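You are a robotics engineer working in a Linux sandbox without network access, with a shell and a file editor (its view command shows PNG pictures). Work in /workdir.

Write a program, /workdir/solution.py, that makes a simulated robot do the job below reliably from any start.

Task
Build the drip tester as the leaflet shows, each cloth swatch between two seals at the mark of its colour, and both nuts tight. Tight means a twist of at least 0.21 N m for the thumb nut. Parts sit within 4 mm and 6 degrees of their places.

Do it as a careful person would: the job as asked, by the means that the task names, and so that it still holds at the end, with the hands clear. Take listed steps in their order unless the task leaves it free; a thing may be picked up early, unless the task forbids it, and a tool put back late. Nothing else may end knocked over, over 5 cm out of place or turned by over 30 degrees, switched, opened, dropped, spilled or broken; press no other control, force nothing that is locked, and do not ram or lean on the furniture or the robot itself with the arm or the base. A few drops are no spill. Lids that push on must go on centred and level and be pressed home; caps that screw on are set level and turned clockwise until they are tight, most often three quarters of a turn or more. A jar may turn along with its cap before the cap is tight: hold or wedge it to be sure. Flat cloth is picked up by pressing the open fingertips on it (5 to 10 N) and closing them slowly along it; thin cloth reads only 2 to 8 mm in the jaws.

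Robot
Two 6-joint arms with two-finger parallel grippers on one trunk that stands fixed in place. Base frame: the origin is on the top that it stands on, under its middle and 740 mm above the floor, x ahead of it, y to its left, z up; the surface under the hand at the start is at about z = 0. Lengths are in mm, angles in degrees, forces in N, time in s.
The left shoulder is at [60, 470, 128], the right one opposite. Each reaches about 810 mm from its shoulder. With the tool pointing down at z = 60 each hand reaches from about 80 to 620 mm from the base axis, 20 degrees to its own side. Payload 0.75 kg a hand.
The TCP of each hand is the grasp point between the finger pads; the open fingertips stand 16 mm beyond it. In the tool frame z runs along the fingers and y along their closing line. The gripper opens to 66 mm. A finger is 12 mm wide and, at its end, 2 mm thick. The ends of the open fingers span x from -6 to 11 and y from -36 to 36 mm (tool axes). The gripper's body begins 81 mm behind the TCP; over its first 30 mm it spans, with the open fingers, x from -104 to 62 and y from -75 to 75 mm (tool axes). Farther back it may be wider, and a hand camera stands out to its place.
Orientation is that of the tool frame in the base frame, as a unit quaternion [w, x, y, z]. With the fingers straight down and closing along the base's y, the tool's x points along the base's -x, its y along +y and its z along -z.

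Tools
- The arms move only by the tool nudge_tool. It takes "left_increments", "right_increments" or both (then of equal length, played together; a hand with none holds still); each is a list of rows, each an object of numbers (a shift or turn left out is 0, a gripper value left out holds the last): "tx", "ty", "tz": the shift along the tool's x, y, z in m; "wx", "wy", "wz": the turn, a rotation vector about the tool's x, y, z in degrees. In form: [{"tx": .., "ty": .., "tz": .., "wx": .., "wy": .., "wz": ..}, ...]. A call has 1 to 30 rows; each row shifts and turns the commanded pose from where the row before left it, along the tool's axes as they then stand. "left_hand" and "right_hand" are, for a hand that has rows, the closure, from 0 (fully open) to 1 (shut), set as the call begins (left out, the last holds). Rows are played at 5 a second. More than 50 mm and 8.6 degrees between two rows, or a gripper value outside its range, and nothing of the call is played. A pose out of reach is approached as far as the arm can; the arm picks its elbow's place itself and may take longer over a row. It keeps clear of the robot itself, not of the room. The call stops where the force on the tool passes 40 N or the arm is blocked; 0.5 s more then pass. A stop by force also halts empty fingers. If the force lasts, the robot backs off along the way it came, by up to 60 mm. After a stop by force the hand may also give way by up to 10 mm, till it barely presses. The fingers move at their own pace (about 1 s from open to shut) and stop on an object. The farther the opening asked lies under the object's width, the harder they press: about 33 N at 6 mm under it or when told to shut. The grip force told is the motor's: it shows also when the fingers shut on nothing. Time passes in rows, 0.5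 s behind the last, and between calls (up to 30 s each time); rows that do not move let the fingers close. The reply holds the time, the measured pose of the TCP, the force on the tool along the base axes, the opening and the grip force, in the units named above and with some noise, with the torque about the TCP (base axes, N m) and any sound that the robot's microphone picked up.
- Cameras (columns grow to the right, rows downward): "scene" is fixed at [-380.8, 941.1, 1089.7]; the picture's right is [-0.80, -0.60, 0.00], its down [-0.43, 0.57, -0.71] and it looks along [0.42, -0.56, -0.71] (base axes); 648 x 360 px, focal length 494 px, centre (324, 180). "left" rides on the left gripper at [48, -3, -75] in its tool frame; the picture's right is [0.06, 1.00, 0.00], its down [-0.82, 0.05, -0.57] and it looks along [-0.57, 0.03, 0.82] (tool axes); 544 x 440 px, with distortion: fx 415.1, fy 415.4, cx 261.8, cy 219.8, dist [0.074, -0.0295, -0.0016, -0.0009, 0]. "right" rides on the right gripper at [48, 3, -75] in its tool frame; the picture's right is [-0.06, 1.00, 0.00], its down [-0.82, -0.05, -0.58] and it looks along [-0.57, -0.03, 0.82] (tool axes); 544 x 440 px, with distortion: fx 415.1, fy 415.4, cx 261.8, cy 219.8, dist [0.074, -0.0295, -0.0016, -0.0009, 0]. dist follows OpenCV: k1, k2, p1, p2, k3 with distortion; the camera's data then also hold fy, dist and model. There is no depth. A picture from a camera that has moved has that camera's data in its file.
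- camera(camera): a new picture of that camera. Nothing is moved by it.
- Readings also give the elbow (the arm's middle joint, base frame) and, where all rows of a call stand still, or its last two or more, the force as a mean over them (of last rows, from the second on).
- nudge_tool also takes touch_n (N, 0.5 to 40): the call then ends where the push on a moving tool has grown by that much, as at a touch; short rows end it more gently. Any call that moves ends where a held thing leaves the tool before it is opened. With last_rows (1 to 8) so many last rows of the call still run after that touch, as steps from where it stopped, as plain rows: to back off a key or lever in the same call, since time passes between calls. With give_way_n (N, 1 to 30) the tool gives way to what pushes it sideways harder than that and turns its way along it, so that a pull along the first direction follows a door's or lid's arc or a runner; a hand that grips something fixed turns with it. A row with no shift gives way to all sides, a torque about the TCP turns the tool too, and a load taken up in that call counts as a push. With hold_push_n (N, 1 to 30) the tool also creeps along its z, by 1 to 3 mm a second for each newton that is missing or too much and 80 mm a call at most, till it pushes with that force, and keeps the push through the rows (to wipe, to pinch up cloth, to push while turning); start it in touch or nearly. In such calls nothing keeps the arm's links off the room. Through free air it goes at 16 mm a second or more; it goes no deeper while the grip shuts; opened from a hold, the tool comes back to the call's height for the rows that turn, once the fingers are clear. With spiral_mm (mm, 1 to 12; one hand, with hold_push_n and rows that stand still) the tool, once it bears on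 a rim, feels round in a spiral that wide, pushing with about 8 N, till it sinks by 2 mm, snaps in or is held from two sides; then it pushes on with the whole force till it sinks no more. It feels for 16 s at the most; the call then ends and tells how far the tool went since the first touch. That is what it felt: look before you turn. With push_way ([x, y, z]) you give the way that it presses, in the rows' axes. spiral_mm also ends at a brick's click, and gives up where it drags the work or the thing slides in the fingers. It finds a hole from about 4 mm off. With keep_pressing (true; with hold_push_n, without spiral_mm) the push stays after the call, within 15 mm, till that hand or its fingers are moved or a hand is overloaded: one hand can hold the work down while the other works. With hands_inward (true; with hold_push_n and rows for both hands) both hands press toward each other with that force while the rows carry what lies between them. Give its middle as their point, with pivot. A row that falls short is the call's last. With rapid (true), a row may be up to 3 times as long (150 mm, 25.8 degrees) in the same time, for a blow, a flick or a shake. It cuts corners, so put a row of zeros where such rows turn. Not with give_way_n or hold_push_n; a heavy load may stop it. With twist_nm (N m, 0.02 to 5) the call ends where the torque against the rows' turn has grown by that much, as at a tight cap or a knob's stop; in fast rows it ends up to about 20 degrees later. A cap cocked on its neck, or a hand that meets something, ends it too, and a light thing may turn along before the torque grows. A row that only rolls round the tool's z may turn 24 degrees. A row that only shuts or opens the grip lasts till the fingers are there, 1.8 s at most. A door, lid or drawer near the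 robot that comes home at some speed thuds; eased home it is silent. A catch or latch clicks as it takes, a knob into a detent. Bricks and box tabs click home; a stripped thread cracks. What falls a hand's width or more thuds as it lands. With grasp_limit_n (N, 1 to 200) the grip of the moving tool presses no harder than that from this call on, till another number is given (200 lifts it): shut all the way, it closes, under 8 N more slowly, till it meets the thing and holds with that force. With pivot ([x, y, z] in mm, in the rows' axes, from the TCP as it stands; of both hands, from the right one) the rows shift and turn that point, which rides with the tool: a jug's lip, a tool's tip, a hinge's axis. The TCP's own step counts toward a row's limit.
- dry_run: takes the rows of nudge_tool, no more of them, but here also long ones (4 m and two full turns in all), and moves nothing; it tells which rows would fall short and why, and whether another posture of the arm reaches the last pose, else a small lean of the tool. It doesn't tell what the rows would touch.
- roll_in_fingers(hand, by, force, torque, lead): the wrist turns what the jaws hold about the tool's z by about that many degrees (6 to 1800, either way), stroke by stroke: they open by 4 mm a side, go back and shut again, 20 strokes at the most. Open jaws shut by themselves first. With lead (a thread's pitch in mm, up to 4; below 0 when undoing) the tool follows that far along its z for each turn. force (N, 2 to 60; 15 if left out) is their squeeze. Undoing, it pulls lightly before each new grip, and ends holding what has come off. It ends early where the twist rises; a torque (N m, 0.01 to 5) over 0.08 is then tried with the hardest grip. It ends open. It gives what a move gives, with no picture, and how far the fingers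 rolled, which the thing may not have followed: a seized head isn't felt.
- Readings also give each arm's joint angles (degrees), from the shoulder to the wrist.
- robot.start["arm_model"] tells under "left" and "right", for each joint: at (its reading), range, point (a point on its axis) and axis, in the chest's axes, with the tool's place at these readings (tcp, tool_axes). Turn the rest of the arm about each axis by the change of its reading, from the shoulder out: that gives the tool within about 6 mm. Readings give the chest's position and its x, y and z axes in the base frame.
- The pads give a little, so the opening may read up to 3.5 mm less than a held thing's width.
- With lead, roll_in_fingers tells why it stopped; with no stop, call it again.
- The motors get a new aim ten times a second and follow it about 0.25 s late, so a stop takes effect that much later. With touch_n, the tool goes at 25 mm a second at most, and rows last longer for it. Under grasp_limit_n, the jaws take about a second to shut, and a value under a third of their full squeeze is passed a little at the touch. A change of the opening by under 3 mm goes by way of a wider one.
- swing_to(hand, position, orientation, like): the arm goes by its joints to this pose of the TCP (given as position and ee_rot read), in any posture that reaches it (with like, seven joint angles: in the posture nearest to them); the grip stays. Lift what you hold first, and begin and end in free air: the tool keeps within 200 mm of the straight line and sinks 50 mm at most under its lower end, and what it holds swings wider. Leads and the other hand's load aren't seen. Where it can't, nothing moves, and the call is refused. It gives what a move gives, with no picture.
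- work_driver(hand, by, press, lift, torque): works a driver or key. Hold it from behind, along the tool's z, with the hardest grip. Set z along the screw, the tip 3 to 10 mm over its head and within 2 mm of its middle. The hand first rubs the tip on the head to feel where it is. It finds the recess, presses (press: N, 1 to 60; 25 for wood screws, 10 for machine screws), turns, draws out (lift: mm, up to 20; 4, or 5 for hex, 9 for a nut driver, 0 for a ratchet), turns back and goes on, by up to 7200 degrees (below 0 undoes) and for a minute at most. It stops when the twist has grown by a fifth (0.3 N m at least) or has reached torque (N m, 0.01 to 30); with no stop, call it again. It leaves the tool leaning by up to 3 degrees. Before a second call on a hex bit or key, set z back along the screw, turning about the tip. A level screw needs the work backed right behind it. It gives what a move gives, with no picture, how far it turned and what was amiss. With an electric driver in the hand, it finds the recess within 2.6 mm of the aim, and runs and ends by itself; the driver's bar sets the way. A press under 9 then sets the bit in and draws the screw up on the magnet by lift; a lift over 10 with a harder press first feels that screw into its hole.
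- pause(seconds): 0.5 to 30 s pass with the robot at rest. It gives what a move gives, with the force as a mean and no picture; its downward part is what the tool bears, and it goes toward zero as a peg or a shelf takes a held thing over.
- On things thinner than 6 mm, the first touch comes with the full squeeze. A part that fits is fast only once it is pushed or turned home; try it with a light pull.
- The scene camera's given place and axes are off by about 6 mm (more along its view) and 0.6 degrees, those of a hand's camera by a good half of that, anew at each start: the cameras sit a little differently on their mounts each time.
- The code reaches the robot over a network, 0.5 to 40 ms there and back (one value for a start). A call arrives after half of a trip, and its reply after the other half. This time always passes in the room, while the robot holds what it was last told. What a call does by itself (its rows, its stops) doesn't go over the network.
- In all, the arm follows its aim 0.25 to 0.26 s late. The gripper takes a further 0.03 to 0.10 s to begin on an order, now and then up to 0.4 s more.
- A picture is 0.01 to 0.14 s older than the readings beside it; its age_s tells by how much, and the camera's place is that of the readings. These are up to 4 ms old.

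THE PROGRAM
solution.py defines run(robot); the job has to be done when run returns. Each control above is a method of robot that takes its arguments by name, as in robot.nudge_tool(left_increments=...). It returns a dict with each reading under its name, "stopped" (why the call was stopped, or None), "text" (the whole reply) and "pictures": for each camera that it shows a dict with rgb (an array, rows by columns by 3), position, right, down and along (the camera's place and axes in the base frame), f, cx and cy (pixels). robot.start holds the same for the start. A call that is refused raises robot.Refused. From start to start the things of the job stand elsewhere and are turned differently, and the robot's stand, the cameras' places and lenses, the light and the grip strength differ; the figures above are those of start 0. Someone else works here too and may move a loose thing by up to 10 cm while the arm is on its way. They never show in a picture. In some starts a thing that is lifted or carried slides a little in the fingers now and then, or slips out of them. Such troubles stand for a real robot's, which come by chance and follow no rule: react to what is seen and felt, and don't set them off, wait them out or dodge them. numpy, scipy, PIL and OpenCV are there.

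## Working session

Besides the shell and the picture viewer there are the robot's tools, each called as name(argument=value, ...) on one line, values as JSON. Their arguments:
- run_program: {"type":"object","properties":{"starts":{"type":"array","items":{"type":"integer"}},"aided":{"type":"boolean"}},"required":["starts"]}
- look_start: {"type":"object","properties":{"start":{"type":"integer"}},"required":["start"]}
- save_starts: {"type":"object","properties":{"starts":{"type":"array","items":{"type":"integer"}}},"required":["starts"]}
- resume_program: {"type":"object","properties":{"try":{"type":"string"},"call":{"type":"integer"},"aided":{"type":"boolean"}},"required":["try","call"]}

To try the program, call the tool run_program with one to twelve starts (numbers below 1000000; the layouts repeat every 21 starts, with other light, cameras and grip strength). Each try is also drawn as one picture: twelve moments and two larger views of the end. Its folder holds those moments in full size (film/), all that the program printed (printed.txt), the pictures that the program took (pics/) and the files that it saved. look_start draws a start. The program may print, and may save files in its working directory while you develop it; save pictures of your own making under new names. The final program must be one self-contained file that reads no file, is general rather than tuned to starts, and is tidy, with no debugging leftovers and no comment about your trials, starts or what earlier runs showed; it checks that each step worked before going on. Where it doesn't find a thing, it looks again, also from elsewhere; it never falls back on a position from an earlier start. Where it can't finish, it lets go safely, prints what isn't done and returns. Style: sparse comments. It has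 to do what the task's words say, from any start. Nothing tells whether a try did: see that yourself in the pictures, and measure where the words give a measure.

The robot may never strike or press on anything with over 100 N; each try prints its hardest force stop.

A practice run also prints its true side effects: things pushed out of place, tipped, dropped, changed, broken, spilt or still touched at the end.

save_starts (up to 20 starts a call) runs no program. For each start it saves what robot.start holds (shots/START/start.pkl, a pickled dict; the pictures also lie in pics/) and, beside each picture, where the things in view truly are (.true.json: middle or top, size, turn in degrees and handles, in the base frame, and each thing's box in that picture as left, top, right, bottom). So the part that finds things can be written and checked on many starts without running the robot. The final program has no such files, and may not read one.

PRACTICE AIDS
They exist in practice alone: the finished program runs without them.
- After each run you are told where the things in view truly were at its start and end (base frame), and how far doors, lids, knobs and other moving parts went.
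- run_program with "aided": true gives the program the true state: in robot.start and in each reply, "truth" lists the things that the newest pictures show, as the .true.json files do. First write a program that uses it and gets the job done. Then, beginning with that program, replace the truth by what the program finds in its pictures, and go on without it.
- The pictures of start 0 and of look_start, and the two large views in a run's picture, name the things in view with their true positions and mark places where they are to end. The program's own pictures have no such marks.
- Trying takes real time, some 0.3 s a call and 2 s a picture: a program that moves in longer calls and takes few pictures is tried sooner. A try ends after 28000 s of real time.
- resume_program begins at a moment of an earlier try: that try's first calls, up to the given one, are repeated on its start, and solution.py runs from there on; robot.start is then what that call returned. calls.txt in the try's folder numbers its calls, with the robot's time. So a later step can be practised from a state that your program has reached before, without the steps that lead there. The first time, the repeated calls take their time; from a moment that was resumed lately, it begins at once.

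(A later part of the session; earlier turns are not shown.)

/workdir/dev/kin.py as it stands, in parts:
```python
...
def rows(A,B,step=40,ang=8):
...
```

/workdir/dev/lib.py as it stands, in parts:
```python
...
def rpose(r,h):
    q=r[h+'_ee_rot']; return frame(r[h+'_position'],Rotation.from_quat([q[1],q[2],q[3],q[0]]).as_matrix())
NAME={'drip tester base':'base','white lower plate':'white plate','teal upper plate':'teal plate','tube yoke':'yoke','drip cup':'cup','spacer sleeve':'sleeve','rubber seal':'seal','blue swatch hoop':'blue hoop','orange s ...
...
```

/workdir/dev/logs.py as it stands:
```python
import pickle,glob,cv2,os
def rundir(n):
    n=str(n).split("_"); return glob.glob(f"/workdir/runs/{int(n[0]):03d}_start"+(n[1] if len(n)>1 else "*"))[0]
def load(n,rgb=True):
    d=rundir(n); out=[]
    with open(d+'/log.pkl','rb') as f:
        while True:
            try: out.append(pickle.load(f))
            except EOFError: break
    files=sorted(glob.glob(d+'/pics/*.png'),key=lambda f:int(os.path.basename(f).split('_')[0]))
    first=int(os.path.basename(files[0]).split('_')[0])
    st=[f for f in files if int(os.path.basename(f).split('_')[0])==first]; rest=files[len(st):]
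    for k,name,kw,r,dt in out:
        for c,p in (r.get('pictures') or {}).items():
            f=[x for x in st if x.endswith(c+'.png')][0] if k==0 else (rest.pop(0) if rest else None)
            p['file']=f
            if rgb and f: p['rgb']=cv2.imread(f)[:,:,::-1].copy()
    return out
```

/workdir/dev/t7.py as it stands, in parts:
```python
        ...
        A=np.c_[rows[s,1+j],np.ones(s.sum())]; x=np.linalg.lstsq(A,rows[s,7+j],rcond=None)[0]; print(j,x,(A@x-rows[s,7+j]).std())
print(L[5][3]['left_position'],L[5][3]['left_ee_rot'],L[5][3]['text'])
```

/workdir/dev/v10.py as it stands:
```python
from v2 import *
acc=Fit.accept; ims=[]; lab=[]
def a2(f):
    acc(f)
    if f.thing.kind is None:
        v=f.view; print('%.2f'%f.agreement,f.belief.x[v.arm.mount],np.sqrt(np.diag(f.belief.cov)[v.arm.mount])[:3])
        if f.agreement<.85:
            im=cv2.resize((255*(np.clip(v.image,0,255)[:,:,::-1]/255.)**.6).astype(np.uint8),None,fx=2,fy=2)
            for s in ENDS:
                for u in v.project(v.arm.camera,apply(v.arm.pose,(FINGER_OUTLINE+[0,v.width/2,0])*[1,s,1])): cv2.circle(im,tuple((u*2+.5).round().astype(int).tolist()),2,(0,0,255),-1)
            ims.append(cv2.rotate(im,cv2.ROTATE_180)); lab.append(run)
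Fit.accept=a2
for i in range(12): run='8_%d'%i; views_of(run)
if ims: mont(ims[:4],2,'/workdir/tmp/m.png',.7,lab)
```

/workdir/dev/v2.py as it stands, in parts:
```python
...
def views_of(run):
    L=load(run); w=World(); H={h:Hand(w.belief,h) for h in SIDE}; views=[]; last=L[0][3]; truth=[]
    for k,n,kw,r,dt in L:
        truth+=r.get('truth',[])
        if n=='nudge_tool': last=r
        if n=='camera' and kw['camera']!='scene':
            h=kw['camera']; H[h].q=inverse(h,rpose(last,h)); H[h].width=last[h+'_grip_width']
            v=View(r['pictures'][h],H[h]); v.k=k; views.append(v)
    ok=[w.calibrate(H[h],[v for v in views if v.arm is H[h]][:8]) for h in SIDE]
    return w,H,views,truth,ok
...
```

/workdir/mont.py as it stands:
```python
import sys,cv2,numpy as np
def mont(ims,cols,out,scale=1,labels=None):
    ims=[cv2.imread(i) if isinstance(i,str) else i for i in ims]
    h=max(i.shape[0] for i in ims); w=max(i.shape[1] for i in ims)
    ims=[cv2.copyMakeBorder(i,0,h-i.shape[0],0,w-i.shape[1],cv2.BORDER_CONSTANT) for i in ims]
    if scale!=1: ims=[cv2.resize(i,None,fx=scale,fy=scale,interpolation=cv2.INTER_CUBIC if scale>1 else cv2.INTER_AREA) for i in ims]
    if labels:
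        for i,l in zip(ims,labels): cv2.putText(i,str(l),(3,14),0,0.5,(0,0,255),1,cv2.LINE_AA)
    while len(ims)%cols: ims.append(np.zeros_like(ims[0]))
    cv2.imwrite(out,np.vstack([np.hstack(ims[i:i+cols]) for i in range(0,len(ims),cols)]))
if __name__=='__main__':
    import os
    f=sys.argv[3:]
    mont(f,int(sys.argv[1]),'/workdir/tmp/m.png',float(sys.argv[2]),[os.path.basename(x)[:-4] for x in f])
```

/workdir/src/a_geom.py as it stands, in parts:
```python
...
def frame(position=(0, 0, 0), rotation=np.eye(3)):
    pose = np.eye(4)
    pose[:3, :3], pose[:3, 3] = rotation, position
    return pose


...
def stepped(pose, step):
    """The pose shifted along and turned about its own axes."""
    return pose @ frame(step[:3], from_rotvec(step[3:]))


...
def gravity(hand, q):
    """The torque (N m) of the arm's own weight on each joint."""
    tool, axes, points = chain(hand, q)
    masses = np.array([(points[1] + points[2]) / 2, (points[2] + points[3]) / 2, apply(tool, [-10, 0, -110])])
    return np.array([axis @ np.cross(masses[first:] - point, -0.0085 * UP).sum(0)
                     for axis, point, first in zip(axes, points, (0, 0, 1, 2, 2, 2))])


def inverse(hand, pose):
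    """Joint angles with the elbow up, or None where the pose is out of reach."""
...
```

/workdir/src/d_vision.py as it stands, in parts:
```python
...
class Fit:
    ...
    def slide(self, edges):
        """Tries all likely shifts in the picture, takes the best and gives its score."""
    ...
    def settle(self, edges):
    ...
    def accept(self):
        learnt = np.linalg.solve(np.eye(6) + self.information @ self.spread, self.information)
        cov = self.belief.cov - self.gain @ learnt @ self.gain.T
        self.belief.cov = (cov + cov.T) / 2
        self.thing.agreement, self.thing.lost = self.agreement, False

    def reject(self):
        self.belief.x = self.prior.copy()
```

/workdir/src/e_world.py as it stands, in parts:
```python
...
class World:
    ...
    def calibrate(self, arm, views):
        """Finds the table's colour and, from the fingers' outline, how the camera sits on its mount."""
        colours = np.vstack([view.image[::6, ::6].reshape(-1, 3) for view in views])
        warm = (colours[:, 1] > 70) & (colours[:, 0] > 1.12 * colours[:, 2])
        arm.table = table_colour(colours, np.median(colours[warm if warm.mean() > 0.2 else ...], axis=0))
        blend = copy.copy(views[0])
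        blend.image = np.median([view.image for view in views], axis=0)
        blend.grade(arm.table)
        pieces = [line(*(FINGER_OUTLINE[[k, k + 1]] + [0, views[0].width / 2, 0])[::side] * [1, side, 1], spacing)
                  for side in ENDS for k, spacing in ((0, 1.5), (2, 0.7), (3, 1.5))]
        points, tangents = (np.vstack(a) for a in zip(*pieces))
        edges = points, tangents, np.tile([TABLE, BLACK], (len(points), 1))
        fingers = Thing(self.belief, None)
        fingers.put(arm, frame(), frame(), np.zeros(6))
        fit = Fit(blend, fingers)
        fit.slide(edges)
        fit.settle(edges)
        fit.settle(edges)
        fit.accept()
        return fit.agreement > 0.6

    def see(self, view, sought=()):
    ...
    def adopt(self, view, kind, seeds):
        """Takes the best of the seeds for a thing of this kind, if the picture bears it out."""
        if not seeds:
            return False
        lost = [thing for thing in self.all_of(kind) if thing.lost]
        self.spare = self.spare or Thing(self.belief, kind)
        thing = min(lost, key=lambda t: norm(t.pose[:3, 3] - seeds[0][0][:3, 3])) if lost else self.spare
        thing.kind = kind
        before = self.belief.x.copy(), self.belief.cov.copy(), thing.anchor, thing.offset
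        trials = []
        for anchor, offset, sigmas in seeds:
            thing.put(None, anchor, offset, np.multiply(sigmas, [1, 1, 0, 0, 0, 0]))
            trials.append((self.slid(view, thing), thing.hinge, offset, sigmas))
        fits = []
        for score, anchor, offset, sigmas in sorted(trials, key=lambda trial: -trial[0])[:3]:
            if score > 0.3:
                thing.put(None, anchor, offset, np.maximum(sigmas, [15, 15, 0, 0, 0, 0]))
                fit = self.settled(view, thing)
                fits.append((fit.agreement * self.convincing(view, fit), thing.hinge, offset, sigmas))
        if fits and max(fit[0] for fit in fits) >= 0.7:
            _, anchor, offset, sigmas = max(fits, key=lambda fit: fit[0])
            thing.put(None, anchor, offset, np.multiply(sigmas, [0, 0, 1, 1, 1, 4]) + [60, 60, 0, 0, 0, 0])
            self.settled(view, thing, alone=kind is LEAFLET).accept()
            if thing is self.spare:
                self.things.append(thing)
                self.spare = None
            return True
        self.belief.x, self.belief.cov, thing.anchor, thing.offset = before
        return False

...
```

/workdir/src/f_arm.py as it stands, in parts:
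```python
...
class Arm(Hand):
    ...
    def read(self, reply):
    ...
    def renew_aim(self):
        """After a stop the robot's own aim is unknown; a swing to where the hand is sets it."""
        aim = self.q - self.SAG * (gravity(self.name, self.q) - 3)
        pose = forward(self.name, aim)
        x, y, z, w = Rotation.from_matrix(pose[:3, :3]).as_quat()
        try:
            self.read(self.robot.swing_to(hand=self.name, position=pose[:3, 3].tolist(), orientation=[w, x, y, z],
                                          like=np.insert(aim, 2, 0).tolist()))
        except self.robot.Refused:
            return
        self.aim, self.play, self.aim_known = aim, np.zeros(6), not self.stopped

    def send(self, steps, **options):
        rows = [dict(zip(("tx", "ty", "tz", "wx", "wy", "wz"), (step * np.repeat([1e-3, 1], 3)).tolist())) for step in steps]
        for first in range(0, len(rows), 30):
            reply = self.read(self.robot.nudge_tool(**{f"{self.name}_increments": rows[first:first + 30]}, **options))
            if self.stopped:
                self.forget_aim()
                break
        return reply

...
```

View /workdir/tmp/m.png

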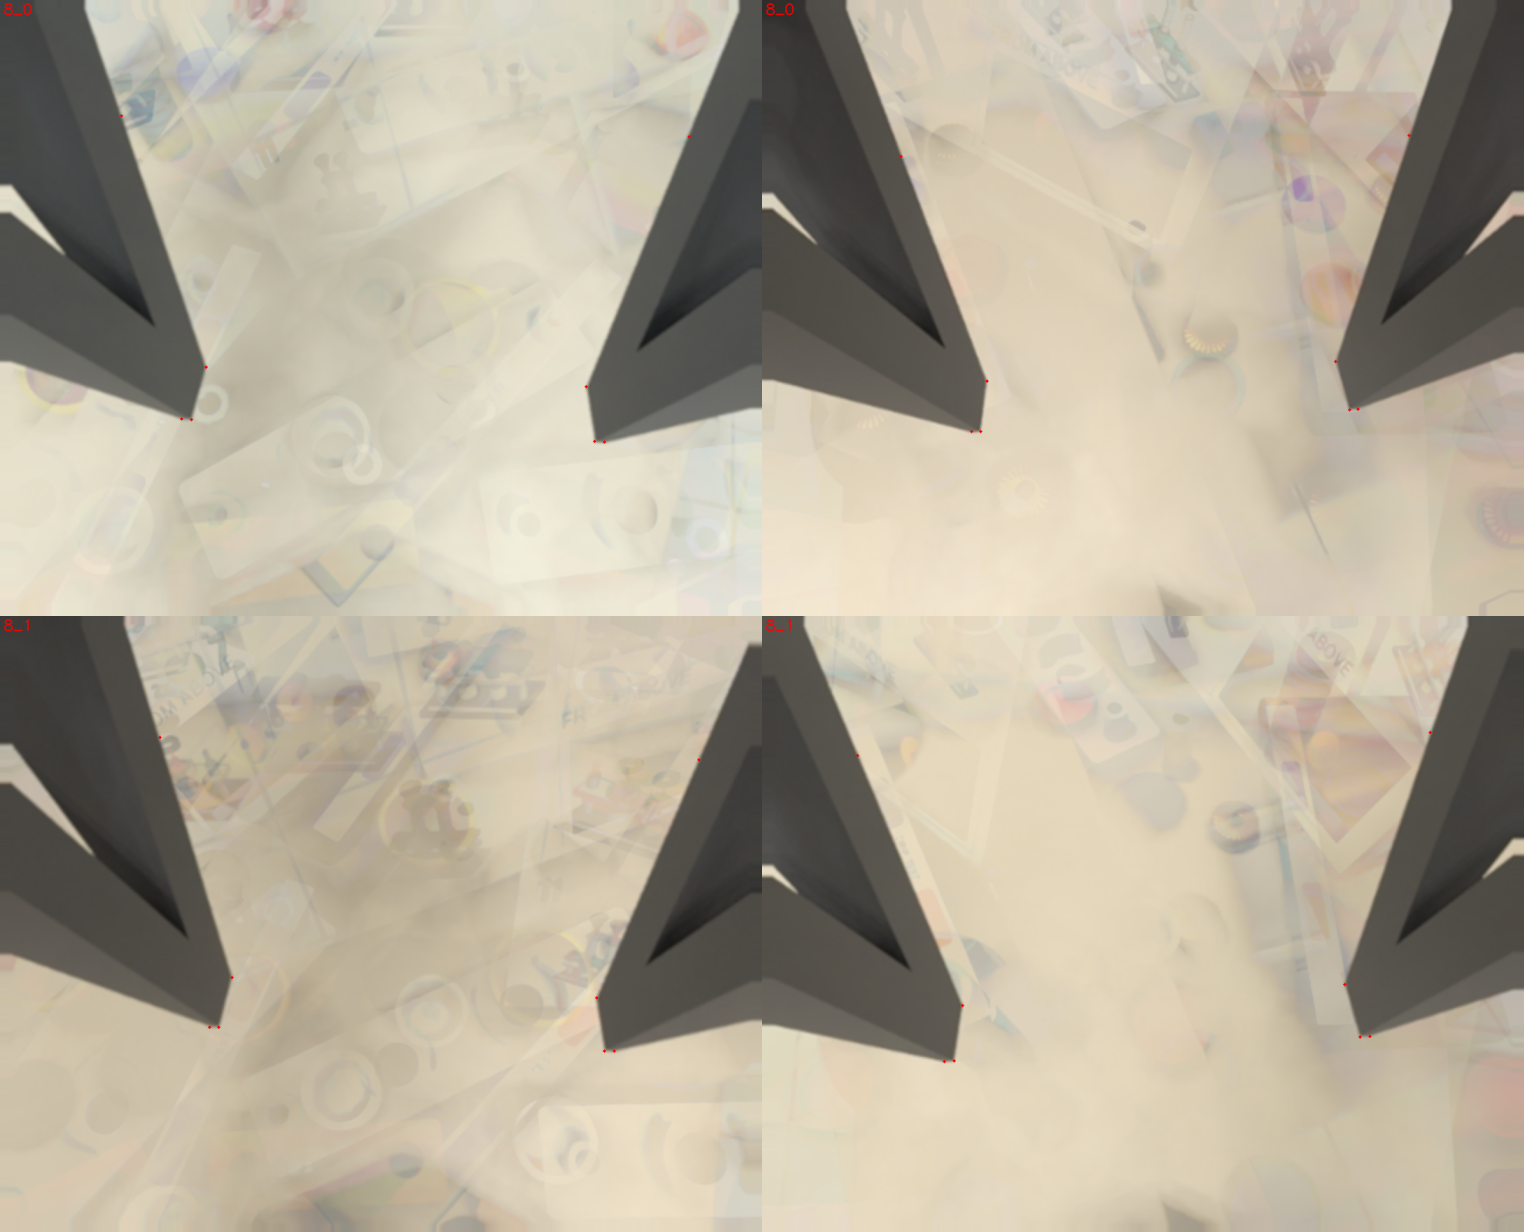

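```bash
cd /workdir/dev; sed -i 's/np.tile(\[TABLE, BLACK\], (len(points), 1))/np.tile([MIRROR, BLACK], (len(points), 1))/' ../src/e_world.py; python v10.py | awk '{printf "%s ", $1}'; echo; python v10.py | sed -n 6p
cat > k1.py <<'E'
from lib import *
# reconstruct aims from logs and regress q - aim
X=[];Y=[];rows=[]
for i in range(12):
    L=load('8_%d'%i,False); aim={}; prev={}
    for k,n,kw,r,dt in L:
        if n=='swing_to':
            h=kw['hand']; w,x,y,z=kw['orientation']; aim[h]=frame(kw['position'],Rotation.from_quat([x,y,z,w]).as_matrix())
            if i<2: print(i,h,'swing',inverse(h,rpose(r,h))-inverse(h,aim[h]),inverse(h,rpose(r,h))-inverse(h,rpose(L[k-1][3] if 'left_position' in L[k-1][3] else L[0][3],h)),r['clock'])
        if n=='nudge_tool':
            h=[a for a in SIDE if a+'_increments' in kw][0]; qs=[inverse(h,aim[h])]
            for row in kw[h+'_increments']:
                aim[h]=stepped(aim[h],np.array([row[a] for a in ('tx','ty','tz','wx','wy','wz')])*np.repeat([1e3,1],3)); qs.append(inverse(h,aim[h]))
            q=inverse(h,rpose(r,h)); a=qs[-1]; way=np.zeros(6)
            for u,v in zip(qs,qs[1:]):
                if u is not None and v is not None: way=np.where(np.abs(v-u)>.05,np.sign(v-u),way)
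            rows.append((i,h,q-a,way,gravity(h,q),q))
for j in range(6):
    R=[r for r in rows if r[3][j]]; A=np.array([[1,r[3][j],r[4][j]] for r in R]); y=np.array([r[2][j] for r in R]); c=np.linalg.lstsq(A,y,rcond=None)[0]
    print(j,len(R),c,'res %.2f'%np.std(y-A@c),'max %.2f'%np.abs(y-A@c).max(),'g range',A[:,2].min().round(2),A[:,2].max().round(2))
E
python k1.py
```

```text
0.87 0.86 0.88 0.85 0.88 0.55 0.87 0.90 0.87 0.83 0.87 0.88 0.88 0.86 0.90 0.85 0.85 0.49 0.87 0.86 0.88 0.89 0.90 0.87 
0.55 [ 2.04 -0.39  4.04  0.    0.03 -0.27] [0.47 0.45 0.78]
0 left swing [-0.01  0.9   0.21  0.02  0.18 -0.12] [-0.01  0.13 -0.15  0.02  0.18 -0.12] 0.7
0 right swing [-0.    0.71  0.57 -0.09 -0.17 -0.03] [ 0.01 -0.02  0.03 -0.15  0.17 -0.03] 4.0
1 left swing [0.   0.79 0.37 0.02 0.16 0.01] [ 0.   -0.    0.    0.02  0.16  0.01] 0.8
1 right swing [-0.02  0.78  0.43 -0.   -0.05 -0.02] [ 0.02  0.   -0.01 -0.17  0.02 -0.03] 4.0
0 240 [-0.06 -0.19  0.  ] res 0.28 max 1.12 g range 0.0 0.0
1 217 [ 0.08 -0.43  0.13] res 0.33 max 1.32 g range 1.36 6.98
2 225 [ 0.83 -0.37 -0.07] res 0.47 max 1.96 g range 3.64 3.9
3 221 [ -0.03  -0.14 -36.98] res 0.10 max 0.33 g range -0.01 0.01
4 212 [ 0.03 -0.07  1.26] res 0.29 max 0.93 g range -0.11 0.1
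5 212 [  0.    -0.16 -84.24] res 0.29 max 1.03 g range -0.0 0.0
```

```bash
cd /workdir/dev; sed -i 's/f.agreement<.85/f.agreement<.7/' v10.py; python v10.py >/dev/null
```

```text
(no output)
```

View /workdir/tmp/m.png

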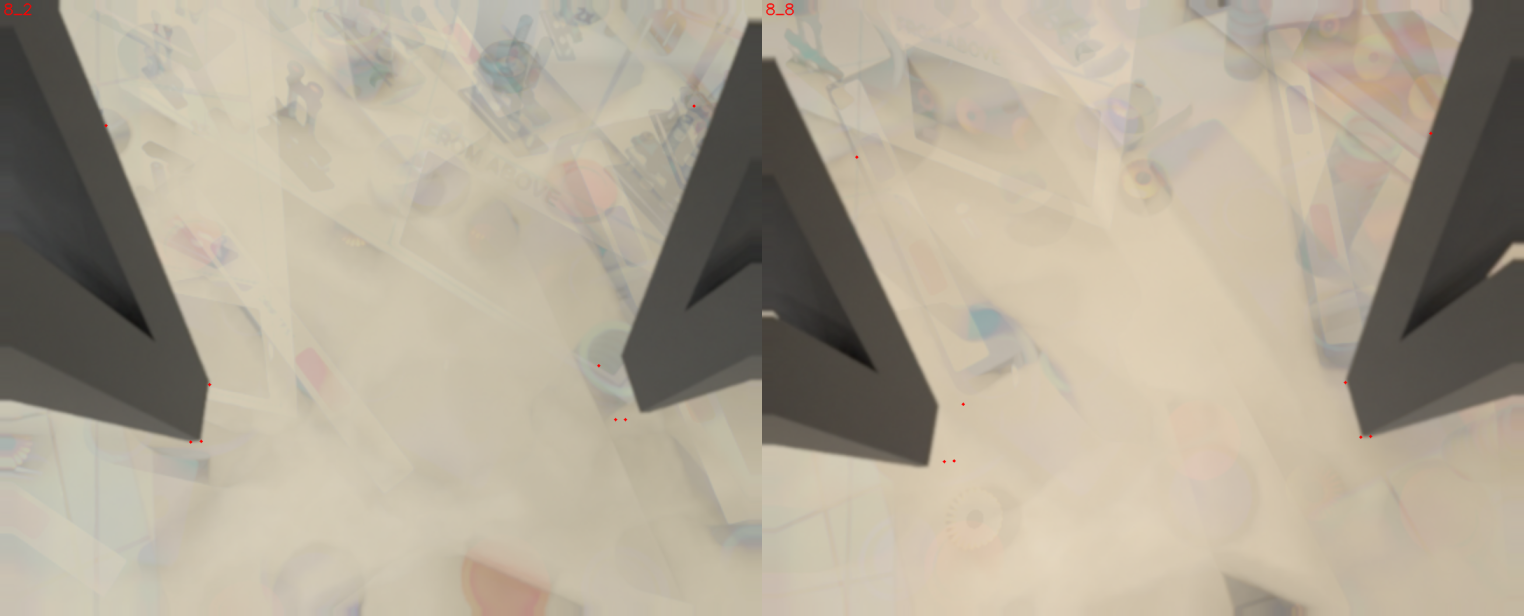

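```bash
cd /workdir/dev; python - <<'E'
p='../src/e_world.py'; s=open(p).read()
s=s.replace('''        fit = Fit(blend, fingers)
        fit.slide(edges)
        fit.settle(edges)
        fit.settle(edges)
        fit.accept()
        return fit.agreement > 0.6
''','''        trials = []
        for depth in (0, -5, 5, -10, 10, -15, 15):
            self.belief.x[arm.mount] = [0, 0, depth, 0, 0, 0]
            fit = Fit(blend, fingers)
            fit.slide(edges)
            fit.settle(edges)
            fit.settle(edges)
            trials.append((fit.agreement - 0.005 * abs(depth), fit, self.belief.x))
            fit.reject()
        _, fit, self.belief.x = max(trials, key=lambda trial: trial[0])
        fit.accept()
        return fit.agreement > 0.6
''')
open(p,'w').write(s)
E
python v10.py | awk '{printf "%s %s %s; ", $1,$4,$5}'; export OMP_NUM_THREADS=1 OPENBLAS_NUM_THREADS=1;  python v2.py 8_{2,6,8,10}
```

```text
0.87 1.33 -0.1; 0.86 0.19 -7.37; 0.88 -0.16 -2.55; 0.85 0.51 1.8; 0.88 -0.86 -3.27; 0.81 -2.08 9.48; 0.87 -1.02 3.33; 0.90 -6.78 0.08; 0.87 0.09 1.93; 0.83 2.19 -0.02; 0.87 0.6 -0.02; 0.88 -2.97 -0.02; 0.88 1.16 0.05; 0.86 -1.09 0.81; 0.90 -5.88 -0.06; 0.85 -1.94 0.03; 0.85 2.16 1.3; 0.85 8.57 0.05; 0.87 1.22 0.02; 0.86 0.38 1.17; 0.88 -0.46 -0.81; 0.89 -3.92 0.; 0.90 0.34 -6.04; 0.87 -5.27 0.03; 8_2  10s err 2.3/3.8 miss [] | [pruned sleeve@-16,38 0.17] (weak leaflet -1.88)
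8_6  8s err 5.7/9.0 miss [] | funnel tilt 77 [pruned sleeve@28,21 -0.38]
8_8  10s err 1.3/2.3 miss [] | (weak yoke 0.26)
8_10  8s err 3.4/5.6 miss [] | (weak wooden block 0.27)
```

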